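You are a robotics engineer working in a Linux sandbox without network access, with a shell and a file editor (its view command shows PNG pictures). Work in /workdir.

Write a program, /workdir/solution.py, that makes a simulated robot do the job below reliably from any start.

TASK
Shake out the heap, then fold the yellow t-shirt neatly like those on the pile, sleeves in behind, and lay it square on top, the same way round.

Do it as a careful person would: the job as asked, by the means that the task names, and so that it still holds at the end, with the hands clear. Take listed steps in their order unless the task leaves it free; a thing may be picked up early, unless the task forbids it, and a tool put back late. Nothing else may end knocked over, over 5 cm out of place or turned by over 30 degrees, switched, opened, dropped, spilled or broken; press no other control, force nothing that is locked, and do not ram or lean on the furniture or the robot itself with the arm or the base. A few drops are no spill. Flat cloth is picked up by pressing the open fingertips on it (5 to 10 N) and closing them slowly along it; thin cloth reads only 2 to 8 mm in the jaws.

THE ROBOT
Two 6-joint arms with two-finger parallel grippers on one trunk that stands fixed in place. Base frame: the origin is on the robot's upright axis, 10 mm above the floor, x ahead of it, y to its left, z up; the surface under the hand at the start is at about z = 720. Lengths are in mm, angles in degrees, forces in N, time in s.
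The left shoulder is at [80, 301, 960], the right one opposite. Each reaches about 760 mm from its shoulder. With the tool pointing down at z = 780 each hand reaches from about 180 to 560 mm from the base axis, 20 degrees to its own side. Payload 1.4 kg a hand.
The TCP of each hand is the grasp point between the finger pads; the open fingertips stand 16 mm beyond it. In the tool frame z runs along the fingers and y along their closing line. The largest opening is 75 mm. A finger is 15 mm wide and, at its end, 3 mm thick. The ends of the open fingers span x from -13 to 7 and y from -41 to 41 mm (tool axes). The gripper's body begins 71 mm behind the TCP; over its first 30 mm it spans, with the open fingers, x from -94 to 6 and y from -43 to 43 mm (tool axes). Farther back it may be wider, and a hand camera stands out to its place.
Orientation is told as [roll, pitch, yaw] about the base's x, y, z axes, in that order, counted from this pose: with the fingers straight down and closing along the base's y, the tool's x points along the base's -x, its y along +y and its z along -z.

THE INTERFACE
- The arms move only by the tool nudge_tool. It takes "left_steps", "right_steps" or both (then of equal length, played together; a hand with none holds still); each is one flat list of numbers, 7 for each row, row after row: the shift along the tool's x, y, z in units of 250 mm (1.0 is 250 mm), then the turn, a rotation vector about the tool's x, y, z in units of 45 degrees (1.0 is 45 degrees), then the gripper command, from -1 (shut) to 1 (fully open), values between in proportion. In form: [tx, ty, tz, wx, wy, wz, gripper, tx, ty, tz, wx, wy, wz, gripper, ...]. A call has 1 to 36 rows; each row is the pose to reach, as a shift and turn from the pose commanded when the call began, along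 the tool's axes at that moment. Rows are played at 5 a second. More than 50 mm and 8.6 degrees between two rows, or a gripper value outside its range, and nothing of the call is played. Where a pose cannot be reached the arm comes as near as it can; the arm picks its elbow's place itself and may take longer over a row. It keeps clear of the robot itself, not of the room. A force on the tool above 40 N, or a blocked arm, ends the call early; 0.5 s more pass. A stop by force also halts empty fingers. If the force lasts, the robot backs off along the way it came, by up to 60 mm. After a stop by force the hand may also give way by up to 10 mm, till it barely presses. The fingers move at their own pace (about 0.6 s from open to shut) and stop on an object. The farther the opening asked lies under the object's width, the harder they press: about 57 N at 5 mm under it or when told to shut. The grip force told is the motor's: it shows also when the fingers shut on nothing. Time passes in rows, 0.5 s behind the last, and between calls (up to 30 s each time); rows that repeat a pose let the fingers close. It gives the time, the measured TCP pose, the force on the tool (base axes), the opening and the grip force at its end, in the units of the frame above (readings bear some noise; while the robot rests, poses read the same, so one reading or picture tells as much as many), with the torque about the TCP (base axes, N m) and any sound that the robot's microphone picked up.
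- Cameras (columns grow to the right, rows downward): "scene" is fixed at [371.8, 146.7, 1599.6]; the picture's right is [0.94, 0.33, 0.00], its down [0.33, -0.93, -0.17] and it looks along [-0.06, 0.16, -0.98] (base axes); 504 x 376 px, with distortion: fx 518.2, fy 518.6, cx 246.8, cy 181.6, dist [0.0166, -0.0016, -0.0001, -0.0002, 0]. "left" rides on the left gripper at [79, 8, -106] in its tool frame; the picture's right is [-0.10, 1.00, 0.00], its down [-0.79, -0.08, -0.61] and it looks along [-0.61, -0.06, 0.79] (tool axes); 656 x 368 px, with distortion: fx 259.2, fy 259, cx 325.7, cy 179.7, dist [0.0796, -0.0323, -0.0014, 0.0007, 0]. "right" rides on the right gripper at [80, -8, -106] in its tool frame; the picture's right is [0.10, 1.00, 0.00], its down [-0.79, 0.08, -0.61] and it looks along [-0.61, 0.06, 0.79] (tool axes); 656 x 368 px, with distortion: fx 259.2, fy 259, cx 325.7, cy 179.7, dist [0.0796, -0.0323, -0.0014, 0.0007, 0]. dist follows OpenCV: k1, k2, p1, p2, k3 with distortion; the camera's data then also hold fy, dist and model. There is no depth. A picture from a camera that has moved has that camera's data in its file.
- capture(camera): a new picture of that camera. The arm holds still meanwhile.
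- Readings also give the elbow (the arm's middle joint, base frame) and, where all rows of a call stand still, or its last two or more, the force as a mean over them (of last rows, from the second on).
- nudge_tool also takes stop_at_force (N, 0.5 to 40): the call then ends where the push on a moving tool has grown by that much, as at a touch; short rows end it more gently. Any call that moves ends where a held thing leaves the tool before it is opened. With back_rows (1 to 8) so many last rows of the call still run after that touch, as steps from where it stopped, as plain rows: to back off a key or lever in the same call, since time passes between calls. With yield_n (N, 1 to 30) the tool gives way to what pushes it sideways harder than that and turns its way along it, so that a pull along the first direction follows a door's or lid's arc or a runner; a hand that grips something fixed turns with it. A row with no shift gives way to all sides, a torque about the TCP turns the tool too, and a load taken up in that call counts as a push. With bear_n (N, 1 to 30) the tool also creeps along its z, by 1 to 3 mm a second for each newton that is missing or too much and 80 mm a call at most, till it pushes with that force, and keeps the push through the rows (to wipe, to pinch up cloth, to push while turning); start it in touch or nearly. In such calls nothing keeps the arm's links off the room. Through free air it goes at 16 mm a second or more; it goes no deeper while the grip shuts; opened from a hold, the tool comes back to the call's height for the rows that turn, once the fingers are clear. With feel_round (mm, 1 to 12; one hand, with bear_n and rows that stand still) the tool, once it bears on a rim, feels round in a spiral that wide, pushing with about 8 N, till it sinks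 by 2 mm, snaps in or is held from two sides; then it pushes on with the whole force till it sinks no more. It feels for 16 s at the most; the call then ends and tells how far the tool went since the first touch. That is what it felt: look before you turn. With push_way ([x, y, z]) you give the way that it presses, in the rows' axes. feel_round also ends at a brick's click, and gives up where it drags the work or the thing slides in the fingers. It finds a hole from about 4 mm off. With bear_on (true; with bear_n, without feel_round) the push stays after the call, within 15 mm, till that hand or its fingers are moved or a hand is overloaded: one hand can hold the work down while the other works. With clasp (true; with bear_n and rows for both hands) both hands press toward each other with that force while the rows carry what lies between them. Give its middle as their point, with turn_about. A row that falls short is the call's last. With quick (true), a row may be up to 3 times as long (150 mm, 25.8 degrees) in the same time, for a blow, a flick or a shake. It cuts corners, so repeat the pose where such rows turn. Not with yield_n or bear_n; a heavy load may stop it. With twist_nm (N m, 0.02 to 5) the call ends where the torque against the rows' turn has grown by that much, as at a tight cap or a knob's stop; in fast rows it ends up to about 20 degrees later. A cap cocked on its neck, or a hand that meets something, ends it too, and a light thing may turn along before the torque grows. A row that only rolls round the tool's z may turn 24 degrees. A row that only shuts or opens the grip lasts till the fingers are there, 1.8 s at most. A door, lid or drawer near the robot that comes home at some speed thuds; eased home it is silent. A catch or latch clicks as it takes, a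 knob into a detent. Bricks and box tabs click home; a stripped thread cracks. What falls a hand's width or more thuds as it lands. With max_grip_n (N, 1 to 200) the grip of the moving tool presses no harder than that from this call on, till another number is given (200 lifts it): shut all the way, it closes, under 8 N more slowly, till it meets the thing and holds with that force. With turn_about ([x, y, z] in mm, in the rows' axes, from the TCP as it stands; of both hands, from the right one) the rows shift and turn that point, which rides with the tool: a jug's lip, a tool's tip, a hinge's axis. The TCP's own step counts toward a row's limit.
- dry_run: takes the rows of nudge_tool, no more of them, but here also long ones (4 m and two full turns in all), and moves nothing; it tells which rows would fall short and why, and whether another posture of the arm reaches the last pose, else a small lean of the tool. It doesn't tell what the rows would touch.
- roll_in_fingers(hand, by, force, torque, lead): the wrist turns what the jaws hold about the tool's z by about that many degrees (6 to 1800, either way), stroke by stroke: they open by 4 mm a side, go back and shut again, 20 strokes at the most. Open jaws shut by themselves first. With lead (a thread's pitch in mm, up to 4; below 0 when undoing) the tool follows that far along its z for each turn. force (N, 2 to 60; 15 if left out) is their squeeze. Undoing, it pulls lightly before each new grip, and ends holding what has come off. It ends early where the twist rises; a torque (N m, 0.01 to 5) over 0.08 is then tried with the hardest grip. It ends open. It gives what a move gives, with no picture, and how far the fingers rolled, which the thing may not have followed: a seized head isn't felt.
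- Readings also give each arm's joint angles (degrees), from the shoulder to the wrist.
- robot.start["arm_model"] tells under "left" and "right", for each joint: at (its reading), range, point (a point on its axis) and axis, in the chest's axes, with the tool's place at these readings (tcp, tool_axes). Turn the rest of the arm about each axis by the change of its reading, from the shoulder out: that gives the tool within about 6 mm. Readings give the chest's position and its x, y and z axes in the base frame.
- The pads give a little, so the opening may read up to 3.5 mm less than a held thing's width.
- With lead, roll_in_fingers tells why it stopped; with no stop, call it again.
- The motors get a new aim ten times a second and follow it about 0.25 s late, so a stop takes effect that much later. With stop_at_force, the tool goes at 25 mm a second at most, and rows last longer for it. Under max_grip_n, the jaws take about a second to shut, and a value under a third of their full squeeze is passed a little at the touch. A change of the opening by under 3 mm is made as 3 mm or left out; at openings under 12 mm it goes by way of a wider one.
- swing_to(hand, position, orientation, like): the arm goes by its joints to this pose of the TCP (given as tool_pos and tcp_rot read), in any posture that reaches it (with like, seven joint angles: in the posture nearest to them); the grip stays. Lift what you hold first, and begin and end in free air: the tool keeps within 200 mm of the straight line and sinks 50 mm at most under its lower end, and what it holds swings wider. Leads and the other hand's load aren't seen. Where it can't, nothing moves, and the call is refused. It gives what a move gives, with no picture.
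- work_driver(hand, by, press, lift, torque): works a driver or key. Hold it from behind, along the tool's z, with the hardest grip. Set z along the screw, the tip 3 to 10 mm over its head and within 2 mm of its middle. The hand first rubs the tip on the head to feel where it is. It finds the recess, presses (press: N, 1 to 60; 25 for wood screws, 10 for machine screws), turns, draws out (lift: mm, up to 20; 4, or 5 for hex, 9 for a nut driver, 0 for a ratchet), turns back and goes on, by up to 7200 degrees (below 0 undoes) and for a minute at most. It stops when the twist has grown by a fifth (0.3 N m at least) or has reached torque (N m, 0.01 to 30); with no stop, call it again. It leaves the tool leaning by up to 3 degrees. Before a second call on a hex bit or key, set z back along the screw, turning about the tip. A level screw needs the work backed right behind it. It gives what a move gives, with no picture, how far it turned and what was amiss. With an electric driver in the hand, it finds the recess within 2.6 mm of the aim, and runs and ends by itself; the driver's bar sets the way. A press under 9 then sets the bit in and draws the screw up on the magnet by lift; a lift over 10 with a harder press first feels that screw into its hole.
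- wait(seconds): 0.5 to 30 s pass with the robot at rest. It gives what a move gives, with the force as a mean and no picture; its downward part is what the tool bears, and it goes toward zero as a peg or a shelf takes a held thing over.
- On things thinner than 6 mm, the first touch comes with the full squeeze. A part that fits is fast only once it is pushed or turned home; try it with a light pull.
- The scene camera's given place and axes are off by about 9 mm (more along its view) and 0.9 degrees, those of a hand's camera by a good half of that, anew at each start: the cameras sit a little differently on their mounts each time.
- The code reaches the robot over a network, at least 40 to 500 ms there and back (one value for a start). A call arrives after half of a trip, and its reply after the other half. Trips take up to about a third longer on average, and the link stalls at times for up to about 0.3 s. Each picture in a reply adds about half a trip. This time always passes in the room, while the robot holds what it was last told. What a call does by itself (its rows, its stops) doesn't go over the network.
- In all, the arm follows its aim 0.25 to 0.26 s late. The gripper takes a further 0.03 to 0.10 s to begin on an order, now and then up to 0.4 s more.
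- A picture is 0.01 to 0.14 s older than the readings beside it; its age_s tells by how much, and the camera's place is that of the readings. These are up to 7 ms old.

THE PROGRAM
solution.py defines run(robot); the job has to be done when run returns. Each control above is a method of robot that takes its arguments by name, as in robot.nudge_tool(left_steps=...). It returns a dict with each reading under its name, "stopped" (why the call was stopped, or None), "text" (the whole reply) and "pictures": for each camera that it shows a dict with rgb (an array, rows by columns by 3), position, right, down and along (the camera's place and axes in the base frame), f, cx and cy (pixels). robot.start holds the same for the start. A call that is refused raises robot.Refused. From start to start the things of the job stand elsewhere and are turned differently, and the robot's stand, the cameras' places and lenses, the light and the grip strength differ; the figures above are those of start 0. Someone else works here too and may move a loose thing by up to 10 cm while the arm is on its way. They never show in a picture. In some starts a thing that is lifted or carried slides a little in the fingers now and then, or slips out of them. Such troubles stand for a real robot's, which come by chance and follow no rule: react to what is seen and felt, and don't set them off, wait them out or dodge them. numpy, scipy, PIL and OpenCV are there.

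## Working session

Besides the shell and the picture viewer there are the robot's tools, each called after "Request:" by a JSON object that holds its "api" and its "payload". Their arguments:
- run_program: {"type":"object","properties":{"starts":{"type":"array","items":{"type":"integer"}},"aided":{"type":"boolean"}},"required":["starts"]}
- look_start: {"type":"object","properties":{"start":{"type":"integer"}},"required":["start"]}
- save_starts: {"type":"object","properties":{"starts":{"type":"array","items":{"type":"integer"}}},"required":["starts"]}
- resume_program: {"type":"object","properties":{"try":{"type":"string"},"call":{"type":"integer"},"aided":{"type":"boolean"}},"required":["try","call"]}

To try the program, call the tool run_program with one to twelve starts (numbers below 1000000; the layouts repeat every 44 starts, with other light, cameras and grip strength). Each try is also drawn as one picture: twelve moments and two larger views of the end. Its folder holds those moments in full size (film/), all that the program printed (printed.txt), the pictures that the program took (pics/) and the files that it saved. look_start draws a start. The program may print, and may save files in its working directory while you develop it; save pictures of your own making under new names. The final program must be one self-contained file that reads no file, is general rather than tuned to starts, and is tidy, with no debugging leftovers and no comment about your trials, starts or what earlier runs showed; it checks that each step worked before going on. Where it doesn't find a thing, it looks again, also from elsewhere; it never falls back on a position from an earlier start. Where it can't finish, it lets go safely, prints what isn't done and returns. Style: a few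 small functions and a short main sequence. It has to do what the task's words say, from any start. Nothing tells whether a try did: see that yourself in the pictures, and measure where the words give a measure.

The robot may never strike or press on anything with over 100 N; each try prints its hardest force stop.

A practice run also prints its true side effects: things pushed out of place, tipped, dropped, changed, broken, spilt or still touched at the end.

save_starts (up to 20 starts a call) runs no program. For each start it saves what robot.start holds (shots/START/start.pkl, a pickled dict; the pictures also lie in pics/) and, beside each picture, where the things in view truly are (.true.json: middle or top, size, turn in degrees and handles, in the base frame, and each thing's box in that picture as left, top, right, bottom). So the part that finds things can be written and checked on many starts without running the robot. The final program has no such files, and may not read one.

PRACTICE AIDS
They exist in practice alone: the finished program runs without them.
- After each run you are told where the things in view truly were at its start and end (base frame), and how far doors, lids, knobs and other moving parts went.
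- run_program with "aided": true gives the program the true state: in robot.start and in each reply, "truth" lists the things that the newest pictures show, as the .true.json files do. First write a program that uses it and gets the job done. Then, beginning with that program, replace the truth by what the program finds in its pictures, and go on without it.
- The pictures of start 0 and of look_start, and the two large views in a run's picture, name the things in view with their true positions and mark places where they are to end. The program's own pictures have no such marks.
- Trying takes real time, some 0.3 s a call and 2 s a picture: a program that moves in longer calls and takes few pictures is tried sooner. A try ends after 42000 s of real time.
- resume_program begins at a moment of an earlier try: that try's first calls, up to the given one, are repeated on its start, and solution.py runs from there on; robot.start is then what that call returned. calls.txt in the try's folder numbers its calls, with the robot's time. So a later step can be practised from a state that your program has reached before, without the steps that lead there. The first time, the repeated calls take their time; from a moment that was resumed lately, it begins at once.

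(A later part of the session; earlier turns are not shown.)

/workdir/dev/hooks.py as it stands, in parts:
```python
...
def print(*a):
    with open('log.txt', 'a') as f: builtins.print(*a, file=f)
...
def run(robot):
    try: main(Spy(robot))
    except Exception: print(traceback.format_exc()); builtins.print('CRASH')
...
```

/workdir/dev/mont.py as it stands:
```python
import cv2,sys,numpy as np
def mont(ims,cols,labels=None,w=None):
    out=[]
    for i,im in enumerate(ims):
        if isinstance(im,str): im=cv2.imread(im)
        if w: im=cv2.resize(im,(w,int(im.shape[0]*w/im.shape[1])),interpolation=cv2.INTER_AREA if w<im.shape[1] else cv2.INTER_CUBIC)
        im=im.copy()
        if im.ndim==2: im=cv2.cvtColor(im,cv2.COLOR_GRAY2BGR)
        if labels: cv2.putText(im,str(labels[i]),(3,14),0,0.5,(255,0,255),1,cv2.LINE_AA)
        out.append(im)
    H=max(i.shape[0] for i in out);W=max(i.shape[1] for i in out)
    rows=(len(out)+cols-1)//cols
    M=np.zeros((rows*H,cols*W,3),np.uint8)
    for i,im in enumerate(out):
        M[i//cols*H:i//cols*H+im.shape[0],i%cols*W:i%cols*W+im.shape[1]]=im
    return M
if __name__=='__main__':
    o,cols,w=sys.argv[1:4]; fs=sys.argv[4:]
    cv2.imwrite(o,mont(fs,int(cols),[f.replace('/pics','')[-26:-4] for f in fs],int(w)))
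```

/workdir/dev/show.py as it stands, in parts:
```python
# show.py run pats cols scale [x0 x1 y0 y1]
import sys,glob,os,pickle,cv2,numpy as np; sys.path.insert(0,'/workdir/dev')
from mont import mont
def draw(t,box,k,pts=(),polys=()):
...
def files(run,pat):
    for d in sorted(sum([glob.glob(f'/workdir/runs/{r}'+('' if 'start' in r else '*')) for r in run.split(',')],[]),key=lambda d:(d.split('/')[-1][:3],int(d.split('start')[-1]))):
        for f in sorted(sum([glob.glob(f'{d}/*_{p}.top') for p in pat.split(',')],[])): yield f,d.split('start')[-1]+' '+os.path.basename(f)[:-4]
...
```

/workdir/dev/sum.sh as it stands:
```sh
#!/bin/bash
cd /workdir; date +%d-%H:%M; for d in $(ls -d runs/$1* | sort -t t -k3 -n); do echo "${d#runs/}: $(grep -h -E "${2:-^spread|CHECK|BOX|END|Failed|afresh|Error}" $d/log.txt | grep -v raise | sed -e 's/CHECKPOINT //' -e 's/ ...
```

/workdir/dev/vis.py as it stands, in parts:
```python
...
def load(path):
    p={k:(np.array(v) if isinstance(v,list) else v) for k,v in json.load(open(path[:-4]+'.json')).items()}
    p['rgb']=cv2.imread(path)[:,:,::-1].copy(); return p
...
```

View /workdir/view/a.png

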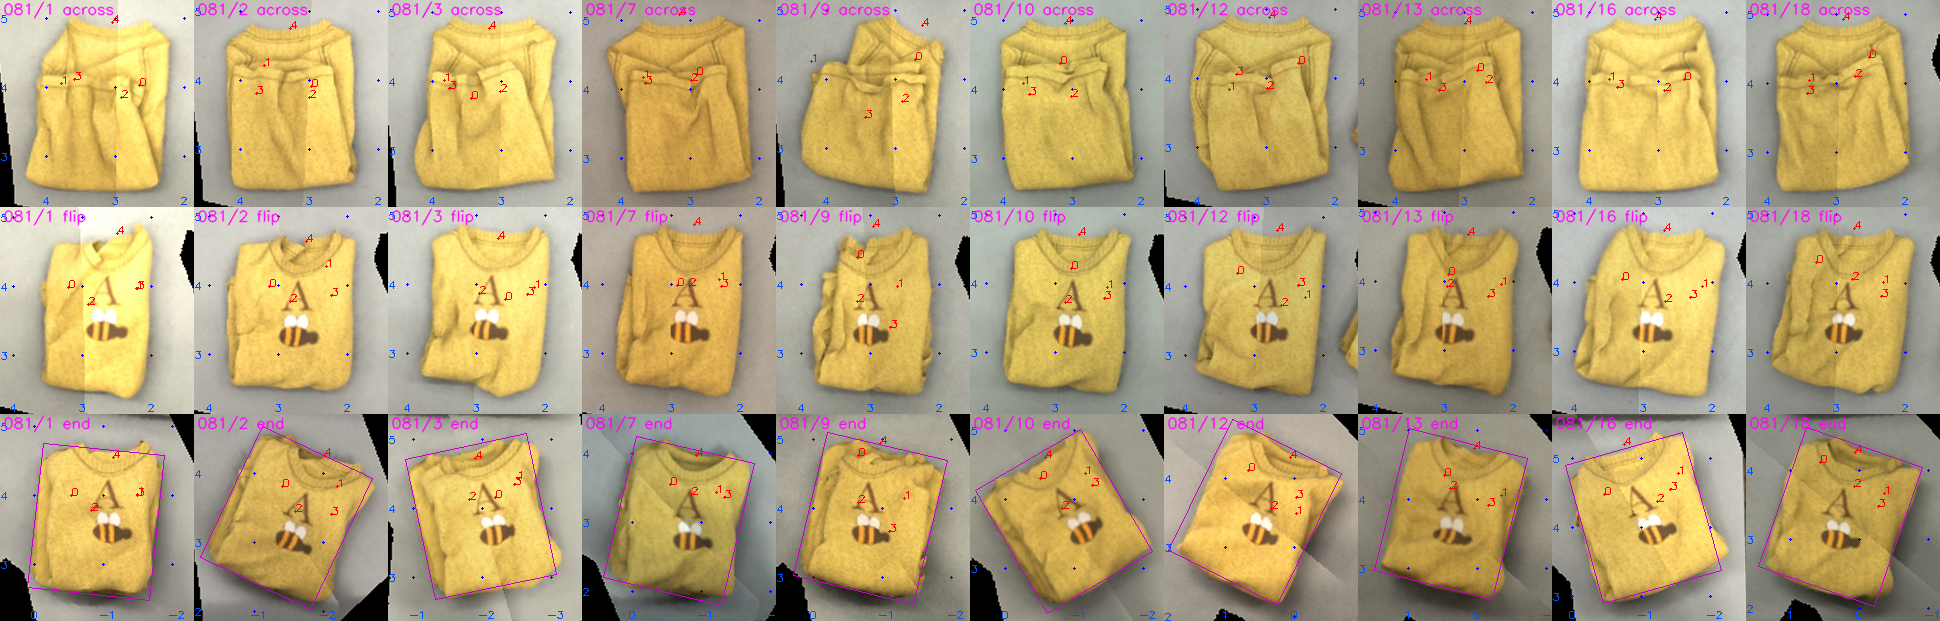

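```bash
cd /workdir && cp -r src src081; cat > dev/grid.py <<'E'
# grid.py run(s) tag[:idx],tag[:idx].. k halfx halfy  -> one row per tag, one column per start
import sys,glob,pickle,cv2,numpy as np; sys.path.insert(0,'/workdir/dev')
from show import draw
from mont import mont
runs,tags,k,hx,hy=sys.argv[1:6]; k,hx,hy=float(k),float(hx),float(hy)
ds=sorted(sum([glob.glob(f'/workdir/runs/{r}'+('' if 'start' in r else '*')) for r in runs.split(',')],[]),key=lambda d:(d.split('/')[-1][:3],int(d.split('start')[-1])))
ds=[d for d in ds if glob.glob(f"{d}/*_{tags.split(',')[0].split(':')[0]}.top")]
ims=[];lab=[]
for tag in tags.split(','):
    tag,i=(tag+':-1').split(':')[:2]
    for d in ds:
        fs=sorted(glob.glob(f'{d}/*_{tag}.top'))
        try:
            t=pickle.load(open(fs[int(i)],'rb')); a,b=np.nonzero(t['patch']); c=t['low']+t['cell']*np.array([a.min()+a.max(),b.min()+b.max()])/2
            ims.append(draw(t,[c[0]-hx,c[0]+hx-.01,c[1]-hy,c[1]+hy-.01],k))
        except IndexError: ims.append(np.zeros((8,8,3),np.uint8))
        lab.append(d.split('/')[-1].replace('_start','/')+' '+tag)
cv2.imwrite('/workdir/view/a.png',mont(ims,int(sys.argv[6]) if len(sys.argv)>6 else len(ds),lab))
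E
python3 dev/grid.py 081 across,flip,end 1.45 150 140; grep -h TRUE runs/081*/log.txt | cut -c1-150; grep -h survey runs/081_start{0,1,3}/log.txt | grep spread | cut -c1-45 | grep -v "print 0.00"
```

```text
TRUE corners [[-103, 62], [-91, -75], [113, -69], [89, 78]] own [[28, 39, 27], [39, -55, 13], [10, 8, 19], [37, -54, 41], [89, -16, 2]] top 53.0 0.22
TRUE corners [[-99, 70], [-97, -92], [95, -95], [80, 69]] own [[58, 0, 14], [31, -58, 24], [4, -3, 13], [11, -58, 38], [80, -20, 2]] top 61.0 0.23
TRUE corners [[-109, -87], [93, -95], [71, 82], [-104, 72]] own [[37, 37, 20], [12, -52, 32], [1, -17, 12], [31, -42, 31], [80, -8, 2]] top 55.0 0.24
TRUE corners [[-98, -93], [87, -86], [85, 81], [-102, 75]] own [[43, 27, 8], [35, -60, 20], [26, 13, 10], [16, -45, 37], [92, -5, 2]] top 48.0 0.24
TRUE corners [[-103, 92], [-87, -105], [99, -86], [95, 71]] own [[37, 47, 20], [38, -62, 27], [6, -22, 6], [18, -45, 31], [99, 0, 1]] top 45.0 0.28
TRUE corners [[-84, -103], [98, -83], [74, 90], [-103, 83]] own [[46, 51, 15], [35, -51, 24], [29, -6, 5], [14, -48, 35], [77, 7, 1]] top 45.0 0.25
TRUE corners [[-84, -97], [96, -101], [93, 72], [-105, 66]] own [[33, 24, 9], [68, -48, 16], [10, -7, 5], [27, -57, 31], [100, -12, 1]] top 49.0 0.25
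TRUE corners [[-103, 72], [-94, -102], [82, -105], [72, 75]] own [[18, -35, 23], [37, -72, 15], [23, 1, 19], [31, -65, 31], [79, -19, 2]] top 48.0 0.2
TRUE corners [[-92, -98], [105, -78], [74, 85], [-102, 66]] own [[33, 20, 12], [36, -46, 15], [25, -11, 6], [31, -59, 31], [82, -5, 2]] top 48.0 0.24
TRUE corners [[-88, -94], [92, -72], [70, 61], [-101, 66]] own [[67, 33, 11], [21, -45, 2], [1, 18, 20], [-29, -34, 18], [91, 6, 7]] top 51.0 0.21
[88] survey spread area 29412 print 0.020 ([[
[104] survey spread area 103280 print 0.013 (
[118] survey spread area 135588 print 0.329 (
[105] survey spread area 103428 print 0.094 (
[133] survey spread area 102104 print 0.042 (
[145] survey spread area 138084 print 0.022 (
[114] survey spread area 104872 print 0.101 (
[124] survey spread area 62120 print 0.017 ([
```

View /workdir/view/a.png

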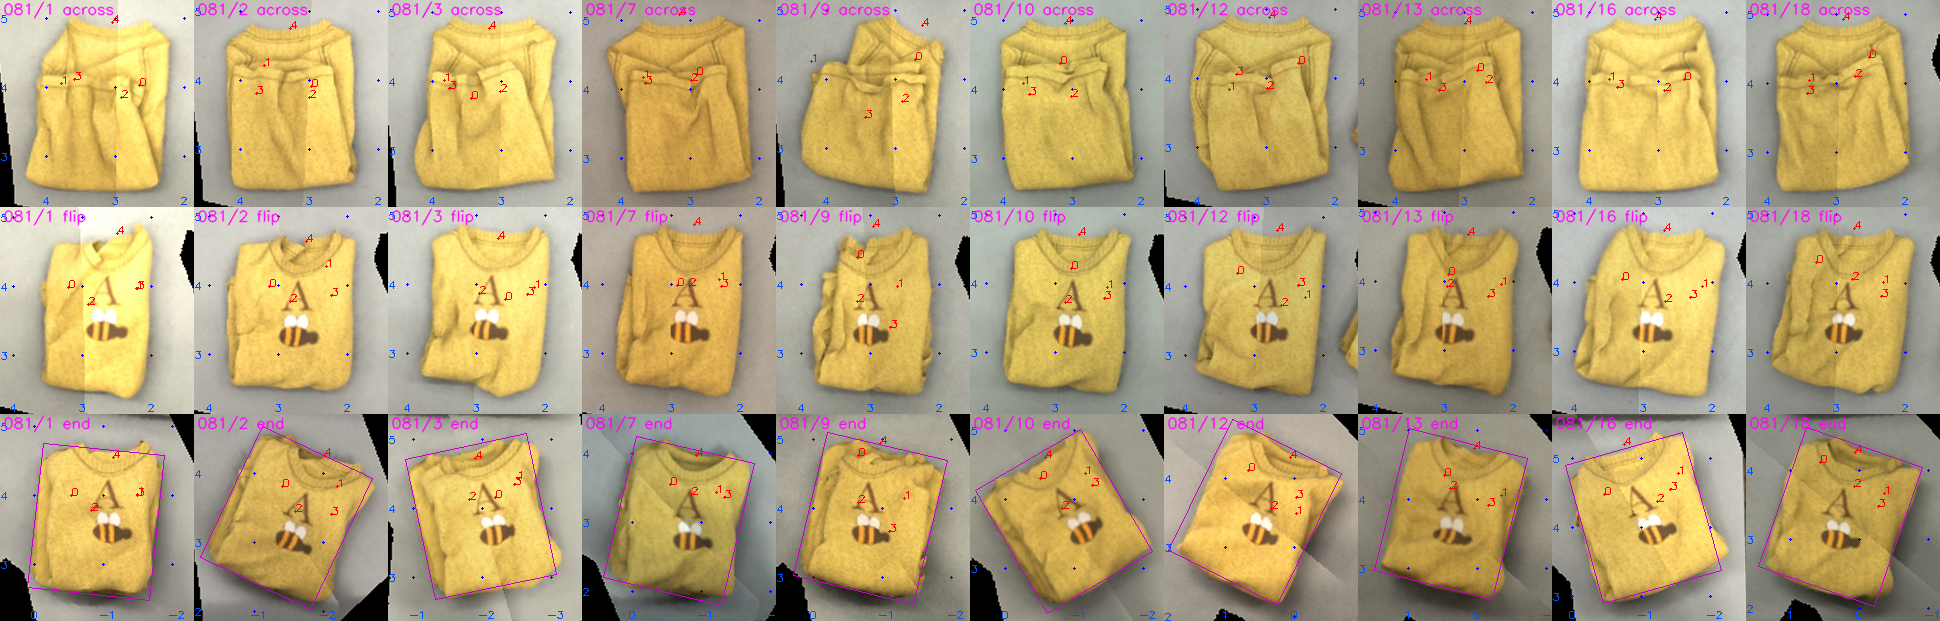

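```bash
cd /workdir && python3 dev/grid.py 081 pile:0 0.75 140 125 1 && cp view/a.png view/p.png; python3 dev/grid.py 081 end 0.75 140 125 5 && python3 - <<'E'
import cv2, numpy as np
a=cv2.imread('view/a.png'); p=cv2.imread('view/p.png')[:a.shape[0]]
cv2.imwrite('view/b.png',np.hstack([a,p]))
E
python3 dev/grid.py 081 sides:0,sides:1,sides:2,sides:3,near 2.5 240 225
```

```text
(no output)
```

View /workdir/view/b.png

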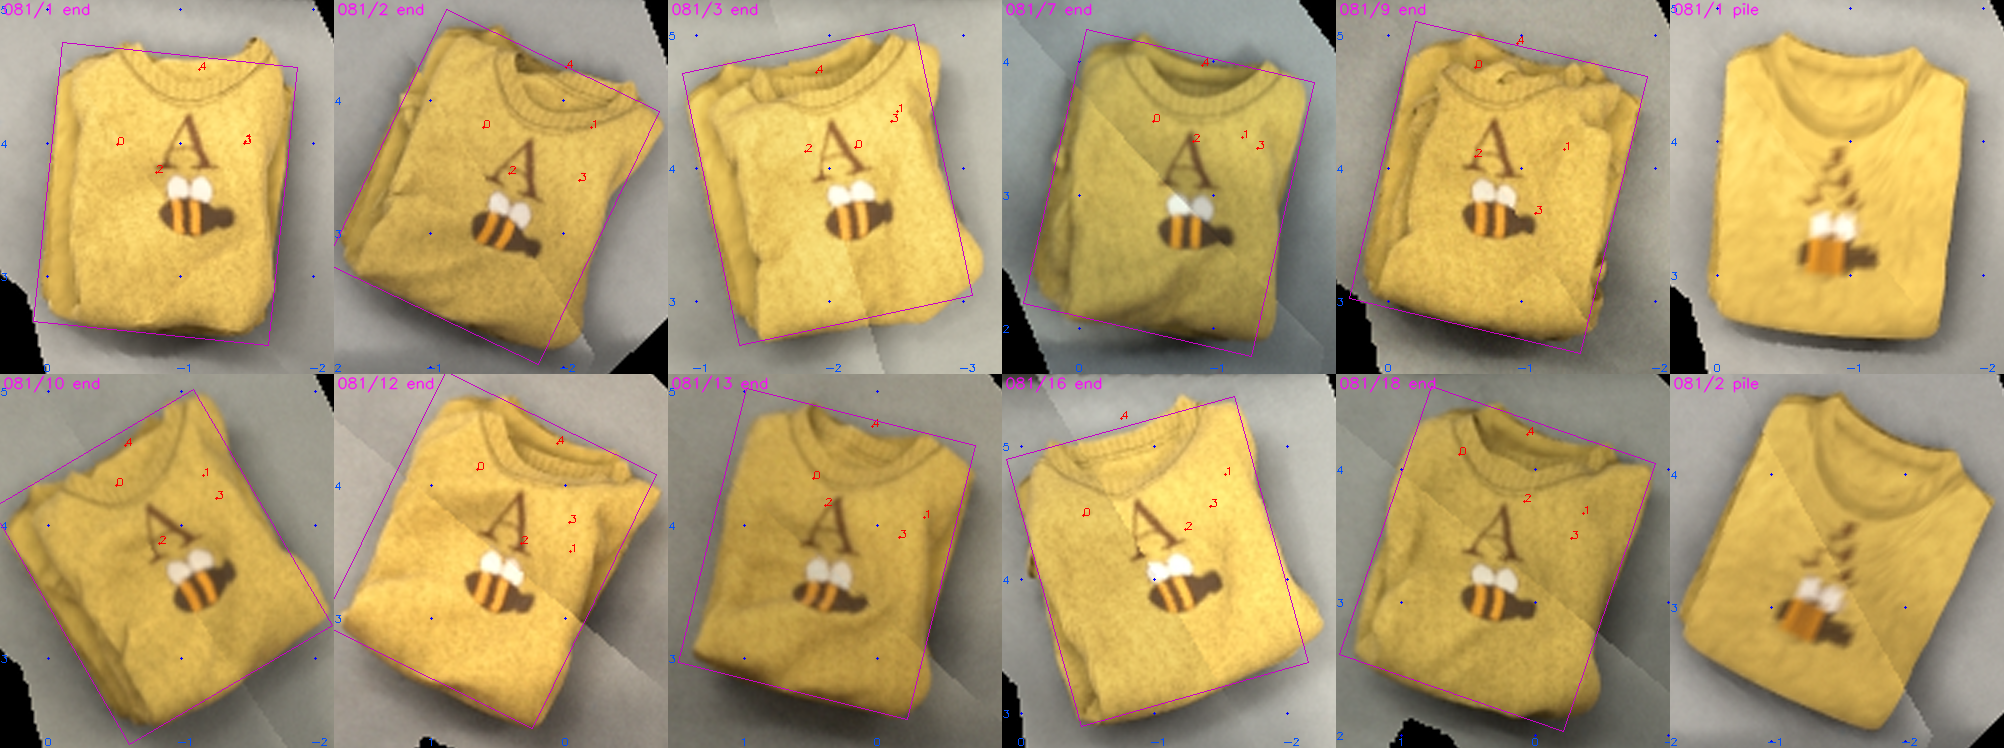

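View /workdir/view/a.png

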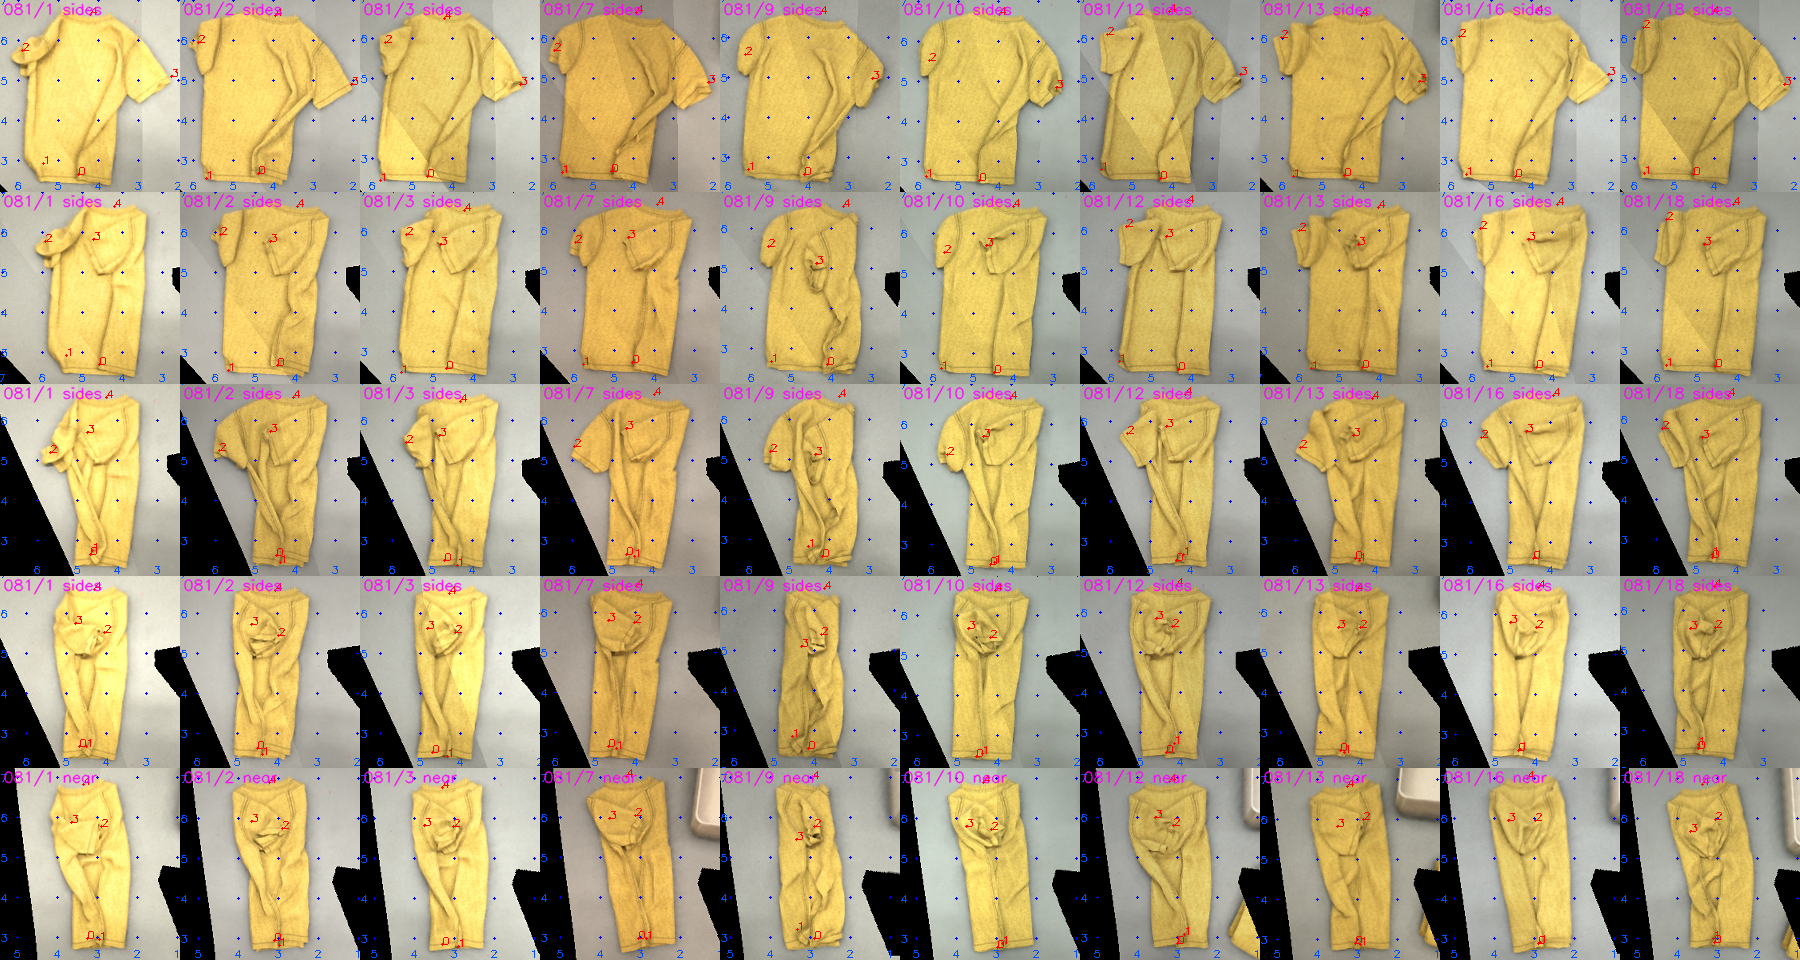

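```bash
cd /workdir && cat > dev/face.py <<'E'
import glob,pickle,numpy as np,cv2
from scipy import ndimage
def cases(runs):
  for r in runs:
    for f in sorted(glob.glob(f'runs/{r}*/*.top')):
        t=pickle.load(open(f,'rb')); s=t.get('shirt')
        if not s or t['patch'].sum()*4<85000: continue
        o=np.array(s['own_corners'])[:,:2]; hem=o[1]-o[0]; up=(o[2]+o[3]-o[0]-o[1])/2
        if np.linalg.norm(hem)<230 or up[0]<120: continue
        yield f,t,hem[1]<0
def feats(t):
    patch=t['patch']; red,green,blue=cv2.split(cv2.GaussianBlur(t['rgb'].astype('f'),(0,0),.5)+8)
    inner=ndimage.binary_erosion(ndimage.binary_closing(patch,iterations=10),iterations=2)
    gr=(green/red)/np.median((green/red)[patch]); bg=blue/green-np.median((blue/green)[patch]); dark=green/np.median(green[patch])
    B=lambda m,s=6: cv2.GaussianBlur(np.float32(m&inner),(0,0),s)
    return [np.minimum(B(gr<.9),B(bg>.25)).max(), B(gr<.9).max(), B(gr<.86).max(), B((gr<.92)&(bg>.1)).max(), B((gr<.95)&(bg>.1)&(dark<.6)).max(),B((gr<.95)&(bg>.1)&(dark<.55)).max(), B((gr<.92)&(dark<.6)).max()]
if __name__=='__main__':
    R={True:[],False:[]}
    for f,t,up in cases(['035','059','081']): R[bool(up)].append((f,feats(t)))
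    np.set_printoptions(precision=3,suppress=True,linewidth=200)
    for f,v in R[True]: print('UP',f[5:],np.array(v))
    D=np.array([v for f,v in R[False]]); print(len(D)); print(np.sort(D,0)[-4:]); print([R[False][i][0][5:20] for i in D.argmax(0)])
E
python3 dev/face.py; grep -B3 -A12 Traceback runs/081_start5/log.txt | grep -E "File|^\[" | cut -c1-120
```

```text
UP 035_start0/108_sp.top [0.255 0.559 0.227 0.222 0.228 0.224 0.323]
UP 035_start0/122_sp.top [0.316 0.496 0.241 0.178 0.183 0.179 0.304]
UP 035_start1/109_sp.top [0.303 0.428 0.334 0.178 0.173 0.17  0.325]
UP 035_start1/192_sp.top [0.077 0.359 0.172 0.    0.    0.    0.229]
UP 035_start1/206_sp.top [0.298 0.432 0.339 0.164 0.159 0.153 0.31 ]
UP 035_start11/111_sp.top [0.315 0.455 0.372 0.023 0.223 0.222 0.196]
UP 035_start3/116_sp.top [0.202 0.516 0.239 0.223 0.228 0.228 0.357]
UP 035_start3/134_sp.top [0.316 0.453 0.246 0.209 0.211 0.204 0.331]
UP 035_start8/110_sp.top [0.282 0.458 0.246 0.039 0.226 0.225 0.182]
UP 059_start0/104_spread.top [0.133 0.501 0.221 0.165 0.169 0.168 0.293]
UP 059_start0/118_spread.top [0.081 0.129 0.031 0.    0.    0.    0.011]
UP 059_start0/132_spread.top [0.    0.115 0.013 0.    0.    0.    0.068]
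UP 059_start0/146_spread.top [0.    0.043 0.    0.    0.    0.    0.   ]
UP 059_start11/107_spread.top [0.165 0.364 0.246 0.014 0.13  0.127 0.154]
UP 059_start17/112_spread.top [0.143 0.439 0.334 0.028 0.229 0.228 0.161]
UP 059_start17/126_spread.top [0.32  0.526 0.256 0.053 0.231 0.231 0.178]
UP 059_start3/112_spread.top [0.153 0.535 0.238 0.219 0.221 0.219 0.365]
UP 059_start3/126_spread.top [0.311 0.469 0.376 0.207 0.201 0.198 0.327]
UP 059_start4/105_spread.top [0.32  0.479 0.398 0.027 0.117 0.117 0.163]
UP 059_start8/106_spread.top [0.121 0.55  0.449 0.11  0.239 0.239 0.265]
UP 081_start0/104_spread.top [0.013 0.52  0.258 0.19  0.193 0.191 0.326]
UP 081_start0/118_spread.top [0.329 0.549 0.248 0.213 0.216 0.212 0.303]
UP 081_start1/105_spread.top [0.094 0.451 0.362 0.183 0.181 0.177 0.325]
UP 081_start3/114_spread.top [0.101 0.563 0.27  0.185 0.191 0.191 0.335]
64
[[0.046 0.42  0.162 0.005 0.004 0.004 0.247]
 [0.051 0.639 0.39  0.017 0.026 0.017 0.376]
 [0.071 0.991 0.558 0.017 0.031 0.031 0.383]
 [0.123 0.991 0.619 0.029 0.043 0.039 0.527]]
['035_start1/137_', '081_start1/145_', '081_start1/145_', '081_start1/145_', '081_start1/145_', '081_start1/145_', '035_start1/137_']
[53 t=44 w=39] L [ 407 -181  235] l-23 e[-1 -3  3] g75.0 
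  File "solution.py", line 907, in run
  File "solution.py", line 935, in main
  File "solution.py", line 528, in prepare
  File "solution.py", line 54, in persist
  File "solution.py", line 446, in calibrate
```

```bash
cd /workdir && python3 - <<'E'
import sys; sys.path.insert(0,'dev')
from face import *
def feats(t):
    patch=t['patch']; red,green,blue=cv2.split(cv2.GaussianBlur(t['rgb'].astype('f'),(0,0),.5)+8)
    inner=ndimage.binary_erosion(ndimage.binary_closing(patch,iterations=10),iterations=2)
    gr=(green/red)/np.median((green/red)[patch]); bg=blue/green-np.median((blue/green)[patch]); dark=green/np.median(green[patch])
    B=lambda m,s=6: cv2.GaussianBlur(np.float32(m&inner),(0,0),s).max()
    return [B((gr<a)&(bg>b)&(dark<c)) for a,b,c in ((.95,.1,.6),(.98,.1,.6),(1.02,.1,.6),(1.02,.1,.5),(1.02,.06,.5),(1.02,.14,.55),(1.02,.1,.45),(1.06,.1,.55))]
R={True:[],False:[],'pile':[]}
for f,t,up in cases(['035','059','081']): R[bool(up)].append(feats(t))
for f in glob.glob('runs/081*/*_pile.top')+glob.glob('runs/081*/*_flip.top'): R['pile'].append(feats(pickle.load(open(f,'rb'))))
np.set_printoptions(precision=3,suppress=True,linewidth=200)
print(np.sort(R[True],0)[4:7]); print(np.sort(R[False],0)[-2:]); print(np.sort(R['pile'],0)[:2])
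E
grep -h -E " g[0-9]\.[0-9]" runs/081_start{1,2,9,12,16}/log.txt | awk '{printf "%s", $1; for(i=2;i<=NF;i++) if($i ~ /^g[0-9]/) printf " %s",$i; printf ";"}' | tr -d '[' | tr ';' '\n' | awk '$1>150' | tr '\n' ';'; grep -h "^place\|turn in" runs/081_start{1,9,16}/log.txt
```

```text
[[0.117 0.158 0.158 0.139 0.177 0.029 0.    0.153]
 [0.13  0.159 0.159 0.149 0.182 0.05  0.    0.154]
 [0.159 0.169 0.169 0.161 0.193 0.065 0.004 0.168]]
[[0.031 0.05  0.055 0.047 0.051 0.043 0.035 0.07 ]
 [0.043 0.051 0.074 0.07  0.082 0.044 0.064 0.099]]
[[0.    0.    0.    0.    0.098 0.    0.    0.   ]
 [0.038 0.038 0.038 0.038 0.134 0.    0.004 0.038]]
159 g2.3;160 g2.3;169 g2.5;170 g2.5;177 g2.5;178 g2.5;197 g5.1 g1.8;198 g5.8;199 g4.8 g3.5;201 g4.8 g3.2;209 g4.1;210 g6.7;211 g6.2;223 g7.8 g11.3;224 g7.6 g11.0;225 g7.6 g11.0;226 g7.6 g11.0;153 g2.2;154 g2.2;161 g2.0;162 g2.0;181 g3.8 g3.0;182 g3.8 g3.0;184 g3.8 g3.0;192 g8.0;193 g7.5;205 g6.8 g9.5;206 g6.5 g9.5;207 g6.5 g9.5;208 g6.5 g9.5;152 g3.5;153 g3.2;164 g2.2;165 g2.2;172 g3.5;173 g3.5;192 g3.8 g4.2;193 g3.5 g4.0;195 g3.5 g4.2;203 g8.5;204 g7.5;216 g7.5 g11.2;217 g7.2 g11.0;218 g7.2 g11.0;219 g7.5 g11.0;156 g1.8;157 g1.8;178 g4.4 g4.6;179 g4.4 g4.4;181 g4.4 g4.4;189 g8.5;190 g8.3;202 g8.7 g10.8;203 g8.5 g10.6;204 g8.5 g10.6;205 g8.5 g10.6;151 g2.2;152 g2.2;159 g1.8;160 g1.8;179 g3.6 g7.9;180 g3.6 g7.6;182 g3.6 g5.0;190 g8.6;191 g7.6;203 g7.9 g8.6;204 g7.6 g8.3;205 g7.6 g8.3;206 g7.9 g8.3;place [247.5 428.7] -1.0077088057010133 0.914911793482983
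turn in [296. 288.] [  50.9 -139.8] [55.  17.4] 45
turn in [502. 242.] [ 257.7 -182.2] [305.   50.4] 10
turn in [308. 566.] [ 58.  138.3] [55.  18.6] 45
turn in [518. 570.] [267.9 146. ] [305.    4.5] 45
place [243.1 411.6] -3.7405992513539283 0.9266846512673523
turn in [290. 272.] [  55.9 -136.2] [55.  17.6] 45
turn in [520. 230.] [ 288.2 -163.1] [305.   48.7] 20
turn in [312. 548.] [ 59.9 140.6] [55.  18.4] 45
turn in [524. 546.] [271.5 152.5] [305.  -2.] 45
place [253.  422.2] -3.201926477475429 0.9315788856280288
turn in [298. 278.] [  53.  -141.5] [55.  17.9] 45
turn in [498. 226.] [ 255.6 -182.2] [305.   50.9] 10
turn in [312. 564.] [ 51.  144.9] [55.  18.1] 45
turn in [548. 564.] [286.6 158.1] [305.  -8.] 45
```

```bash
cd /workdir && ls . src dev && wc -l src/* && cat src/a_geometry.py src/b_vision.py
```

```text
.:
__pycache__
dev
pics
runs
shots
solution.py
src
src081
srcX
srcY
start0
view

dev:
balls.npy
cal2.py
cal3.py
caldata.pkl
calfit.py
chain.py
colfit.py
face.py
fake.py
film.py
grid.py
hooks.py
l2.sh
last.sh
lib.py
main.py
mk.sh
mk2.sh
mont.py
nth.py
seq.py
show.py
show.sh
src.py
sum.sh
tops.py
tp.py
truth.py
tv.py
vis.py

src:
a_geometry.py
b_vision.py
c_rig.py
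d_calibrate.py
e_spread.py
f_fold.py
  122 src/a_geometry.py
  129 src/b_vision.py
  145 src/c_rig.py
  143 src/d_calibrate.py
  165 src/e_spread.py
  154 src/f_fold.py
  858 total
"""Shake out a heaped t-shirt, fold it with the sleeves behind and lay it on the pile."""
from contextlib import suppress
from itertools import product

import cv2
import numpy as np
from scipy import ndimage
from scipy.optimize import least_squares
from scipy.spatial.transform import Rotation

LEFT, RIGHT = HANDS = ("left", "right")
ARM_BASE = {LEFT: np.array([60.0, 300.0]), RIGHT: np.array([60.0, -300.0])}
SHOULDER_OUT, SHOULDER_Z, UPPER_ARM, FOREARM, WRIST_LINK = 20.0, 960.0, 264.0, 252.2, 74.0
JOINT_MIN = np.array([-130, -80, 19, -70, -80, -113])
JOINT_MAX = np.array([130, 110, 156, 98, 80, 113])
TIP = np.array([-3.0, 0.0, 16.0])  # fingertips from the TCP, tool axes
WRIST = np.array([-41.0, 0.0, -182.3])  # wrist from the fingertips
LENS = np.array([82.0, 0.0, -122.0])  # hand camera from the fingertips
MOTOR = np.array([-72.0, 0.0, -110.0])  # the far end of the gripper's body
TRUNK = np.array([197, 520, 895])  # camera and motor have to stay beyond one of these
DOWN = np.diag([-1.0, 1.0, -1.0])
OPEN = 75.0
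FINGER_HALF = 10.0
EVASIONS = np.array(sorted(product(range(-30, 31, 3), range(-50, 61)), key=lambda e: np.hypot(*e)))  # of yaw and lean
JOINT_STIFFNESS = np.array([80e3, 80e3, 40e3])  # shoulder, elbow, wrist: N mm per radian
# How far off the readings may be: the six joints, the arm's base, the camera's turn and its shift.
LIKELY_ERROR = np.array([0.3, 0.6, 0.5, 3, 3, 3, 12, 12, 4, 0.4, 0.4, 0.4, 5, 5, 6])
JOINTS, BASE, LENS_TURN, LENS_SHIFT = slice(0, 6), slice(6, 9), slice(9, 12), slice(12, 15)
PARK = {LEFT: dict(at=(230, 640), h=220, yaw=60, lean=10), RIGHT: dict(at=(290, -480), h=240, yaw=0, lean=10)}
READY = {LEFT: dict(at=(400, 420), h=200, yaw=10, lean=10, roll=0, spin=0),
         RIGHT: dict(at=(240, 40), h=200, yaw=62, lean=15, roll=0, spin=0)}
WORK_MIDDLE = np.array([440.0, 380.0])
HANDOVER = np.array([320.0, 205.0])  # where both hands can pick up cloth
# Half the outline of the spread shirt: along it from the hem, and across from its middle line.
HALF_SHIRT = np.array([(0, 157), (242, 157), (237, 198), (315, 235), (388, 133), (425, 57), (412, 0)], float)
SHIRT_LENGTH = HALF_SHIRT[:, 0].max()
CUFF_SPAN = 2 * HALF_SHIRT[:, 1].max() - 10
CREEP = 9.0  # the side folds are made so far to the left, as they roll back when the packet is turned over
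BALANCE = -10.0  # where the packet is held, from its middle toward the collar
BITE = 28.0  # how far inside an edge the jaws meet


class Failed(Exception):
    """A step did not work."""


def persist(tries, step, *args):
    """Repeat a step until it works, but only so often."""
    for _ in range(tries - 1):
        try:
            return step(*args)
        except Failed as failure:
            print("trying again:", failure)
    return step(*args)


# ---------------------------------------------------------------- geometry

def heading(degrees):
    return np.array([np.cos(np.radians(degrees)), np.sin(np.radians(degrees))])


def bearing(vector):
    return float(np.degrees(np.arctan2(vector[1], vector[0])))


def wrap(degrees):
    return (degrees + 180) % 360 - 180


def length(vector):
    return np.linalg.norm(vector, axis=-1)


def tool_axes(yaw, lean, roll=0.0, spin=0.0):
    """Fingers down and turned by yaw; their tips then point ahead by lean and to the left by roll, and spin."""
    angles = np.stack(np.broadcast_arrays(yaw, -np.asarray(lean), roll), -1)
    spun = Rotation.from_euler("z", spin, degrees=True).as_matrix()
    return Rotation.from_euler("ZYX", angles, degrees=True).as_matrix() @ spun @ DOWN


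def joints_for(hand, tip, axes):
    """The arm's joint angles for a pose of the fingertips."""
    wrist = tip + axes @ WRIST
    away = wrist[..., :2] - ARM_BASE[hand]
    swing = np.arctan2(away[..., 1], away[..., 0])
    cos, sin = np.cos(swing)[..., None], np.sin(swing)[..., None]
    out = cos * axes[..., 0, :] + sin * axes[..., 1, :]
    across = cos * axes[..., 1, :] - sin * axes[..., 0, :]
    pitch = np.arctan2(out[..., 2], -axes[..., 2, 2])
    r = length(away) - SHOULDER_OUT - WRIST_LINK * np.sin(pitch)
    z = wrist[..., 2] - SHOULDER_Z + WRIST_LINK * np.cos(pitch)
    elbow = np.arccos(np.clip((r * r + z * z - UPPER_ARM ** 2 - FOREARM ** 2) / (2 * UPPER_ARM * FOREARM), -1, 1))
    shoulder = np.arctan2(r, z) - np.arctan2(FOREARM * np.sin(elbow), UPPER_ARM + FOREARM * np.cos(elbow))
    return np.degrees(np.stack([swing, shoulder, elbow, np.pi - pitch - shoulder - elbow,
                                np.arcsin(np.clip(across[..., 2], -1, 1)),
                                np.arctan2(-across[..., 0], across[..., 1])], -1))


def pose_for(hand, joints):
    """The pose of the fingertips at these joint angles."""
    swing, shoulder, elbow, nod, tilt, spin = joints
    pitch = 180 - shoulder - elbow - nod
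    z, r = UPPER_ARM * heading(shoulder) + FOREARM * heading(shoulder + elbow) + WRIST_LINK * heading(180 - pitch)
    axes = tool_axes(swing, pitch, tilt, spin)
    wrist = np.append(ARM_BASE[hand] + (SHOULDER_OUT + r) * heading(swing), SHOULDER_Z + z)
    return wrist - axes @ WRIST, axes


def steps_between(hand, start, end, step, turn):
    """In how many even steps the joints get from start to end, if the tool may only move and turn so far in each."""
    for count in range(1, 200):
        tips, axes = map(np.array, zip(*[pose_for(hand, joints[:6]) for joints in np.linspace(start, end, count + 1)]))
        turns = Rotation.from_matrix(axes[1:] @ axes[:-1].transpose(0, 2, 1)).magnitude()
        if length(np.diff(tips - axes @ TIP, axis=0)).max() < step and turns.max() < np.radians(turn):
            break
    return count


def within_range(joints):
    return ((joints > JOINT_MIN) & (joints < JOINT_MAX)).all(-1)


# ---------------------------------------------------------------- pictures

def project(picture, place, axes, points):
    """Pixels of points, for a camera at that place with those axes; far outside where out of view."""
    local = (points - place) @ axes
    depth = np.maximum(local[..., 2], 1e-3)
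    x, y = local[..., 0] / depth, local[..., 1] / depth
    k1, k2, p1, p2, k3 = picture["dist"]
    r = np.minimum(x * x + y * y, 2.6)
    scale = 1 + k1 * r + k2 * r * r + k3 * r ** 3
    x, y = np.clip(x, -3, 3), np.clip(y, -3, 3)
    return np.stack([picture["f"] * (x * scale + 2 * p1 * x * y + p2 * (r + 2 * x * x)) + picture["cx"],
                     picture["fy"] * (y * scale + 2 * p2 * x * y + p1 * (r + 2 * y * y)) + picture["cy"]], -1)


def clear_of_gripper(picture, tip, axes):
    """Which pixels of a hand camera its own open gripper leaves free."""
    finger = np.array([(-13, 33, 6), (15, 33, 6), (15, 46, 6), (-13, 46, 6),
                       (15, 30, -66), (15, 68, -66), (-60, 30, -76), (-60, 90, -76)])
    body = np.array([(x, y, -84) for x in (16, -90) for y in (-66, 66)])
    free = np.ones(picture["rgb"].shape[:2], np.uint8)
    for part in (finger, finger * [1, -1, 1], body):
        pixels = project(picture, picture["place"], picture["axes"], tip + part @ axes.T)
        cv2.fillConvexPoly(free, cv2.convexHull(pixels.astype(np.int32)), 0)
    return free


class TopView:
    """A level plane as seen from above, pieced together from pictures."""

    def __init__(self, pictures, z, low=(120, -480), high=(920, 920), cell=2.0):
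        self.low, self.cell = np.array(low, float), cell
        self.xy = np.stack(np.meshgrid(*[np.arange(a, b, cell) for a, b in zip(low, high)], indexing="ij"), -1)
        points = np.dstack([self.xy, np.full(self.xy.shape[:2], z)])
        self.rgb = np.zeros(points.shape, np.float32)
        slant = np.full(points.shape[:2], np.inf)
        for picture in pictures:
            pixels = project(picture, picture["place"], picture["axes"], points).astype(np.float32)
            own = length(self.xy - picture["place"][:2]) / (picture["place"][2] - z)
            better = (cv2.remap(picture["free"], pixels, None, cv2.INTER_NEAREST) > 0) & (own < np.minimum(slant, 1.6))
            self.rgb[better] = cv2.remap(picture["rgb"], pixels, None, cv2.INTER_LINEAR,
                                         borderMode=cv2.BORDER_REPLICATE)[better]
            slant[better] = own[better]
        self.seen = np.isfinite(slant)
        red, green, blue = cv2.split(cv2.GaussianBlur(self.rgb, (0, 0), 1.5 / cell))
        yellow = (np.minimum(red, green) - blue > 0.26 * (red + 12)) & (green - blue > 0.5 * (red - blue))
        self.cloth = ndimage.binary_opening(ndimage.binary_fill_holes(yellow & self.seen), iterations=2)

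    def garments(self, ignore=None):
        """The yellow patches, largest first, leaving out what a box covers."""
        labels, count = ndimage.label(self.cloth & ~ignore.covers(self.xy, 25) if ignore else self.cloth)
        patches = [labels == k for k in range(1, count + 1)]
        return sorted((p for p in patches if p.sum() * self.cell ** 2 > 8000), key=np.sum, reverse=True)

    def printed(self, patch):
        """Where a patch has the most of both browner and paler marks than plain cloth, and their share there."""
        red, green, blue = cv2.split(cv2.GaussianBlur(self.rgb, (0, 0), 1 / self.cell) + 8)
        browner = green / red < 0.9 * np.median((green / red)[patch])
        paler = blue / green > 0.25 + np.median((blue / green)[patch])
        inner = ndimage.binary_erosion(ndimage.binary_closing(patch, iterations=10), iterations=2)
        share = np.minimum(*[cv2.GaussianBlur(np.float32(marks & inner), (0, 0), 12 / self.cell) for marks in (browner, paler)])
        return self.xy[np.unravel_index(share.argmax(), share.shape)], share.max()


class Box:
    """A rectangle on the table: u runs along it from its middle, v to the left."""

    def __init__(self, middle, direction, size=(0, 0)):
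        self.middle, self.direction, self.size = np.asarray(middle, float), direction, np.asarray(size, float)
        self.axes = np.array([heading(direction), heading(direction + 90)])

    def at(self, u, v):
        return self.middle + u * self.axes[0] + v * self.axes[1]

    def local(self, points):
        return (points - self.middle) @ self.axes.T

    def covers(self, points, margin=0):
        return (abs(self.local(points)) < self.size / 2 + margin).all(-1)


class Garment:
    """A yellow patch in a top view."""

    def __init__(self, view, patch):
        self.view, self.patch = view, patch
        self.points = view.xy[patch]
        self.area = patch.sum() * view.cell ** 2
        contour = max(cv2.findContours(patch.astype(np.uint8), cv2.RETR_EXTERNAL, cv2.CHAIN_APPROX_NONE)[0], key=len)
        self.outline = view.xy[contour[:, 0, 1], contour[:, 0, 0]]
        self.depth = ndimage.distance_transform_edt(patch)[patch] * view.cell
        self.mark, share = view.printed(patch)
        self.face_up = share > 0.06

    def farthest(self, direction, inside=0, among=True):
        """The point farthest in a direction among those that lie so far inside the outline."""
        points = self.points[(self.depth >= inside) & among]
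        if not len(points):
            raise Failed("there is no cloth where it should be")
        return points[np.argmax(points @ heading(direction))]

    def box(self, roughly):
        """The rectangle whose sides follow the outline best, pointing roughly in this direction."""
        def misfit(x):
            return (abs(Box(x[:2], x[2]).local(self.outline)) - x[3:] / 2).max(-1)

        turns = roughly + np.arange(-45, 46, 3)
        spans = [np.ptp(Box((0, 0), turn).local(self.outline), axis=0) for turn in turns]
        best = np.argmin(np.prod(spans, -1))
        x = least_squares(misfit, [*self.points.mean(0), turns[best], *spans[best]], loss="soft_l1", f_scale=3).x
        return Box(x[:2], x[2], x[3:])

    def fit(self, half_shape, guess, among=True):
        """The place of a symmetrical shape that fits the outline best, and their overlap."""
        shape = np.vstack([half_shape, half_shape[::-1] * [1, -1]]).astype(np.float32)

        def inside_by(x, points):
            return np.array([cv2.pointPolygonTest(shape, tuple(p), True) for p in Box(x[:2], x[2]).local(points)])

        outline = self.outline[among & (np.arange(len(self.outline)) % 3 == 0)]
        x = least_squares(inside_by, [*guess.middle, guess.direction], args=(outline,), loss="cauchy", f_scale=6,
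                          jac=lambda x, p: np.transpose([inside_by(x + d, p) - inside_by(x - d, p) for d in np.eye(3) / 2])).x
        shared = self.area * np.mean(inside_by(x, self.points[::7]) > 0)
        return Box(x[:2], x[2]), shared / (self.area + cv2.contourArea(shape) - shared)

    def as_spread(self):
        """Where the hem's middle is if the shirt lies spread, and how well that fits."""
        return self.fit(HALF_SHIRT, Box(self.points.mean(0) - [SHIRT_LENGTH / 2, 0], 0))
```

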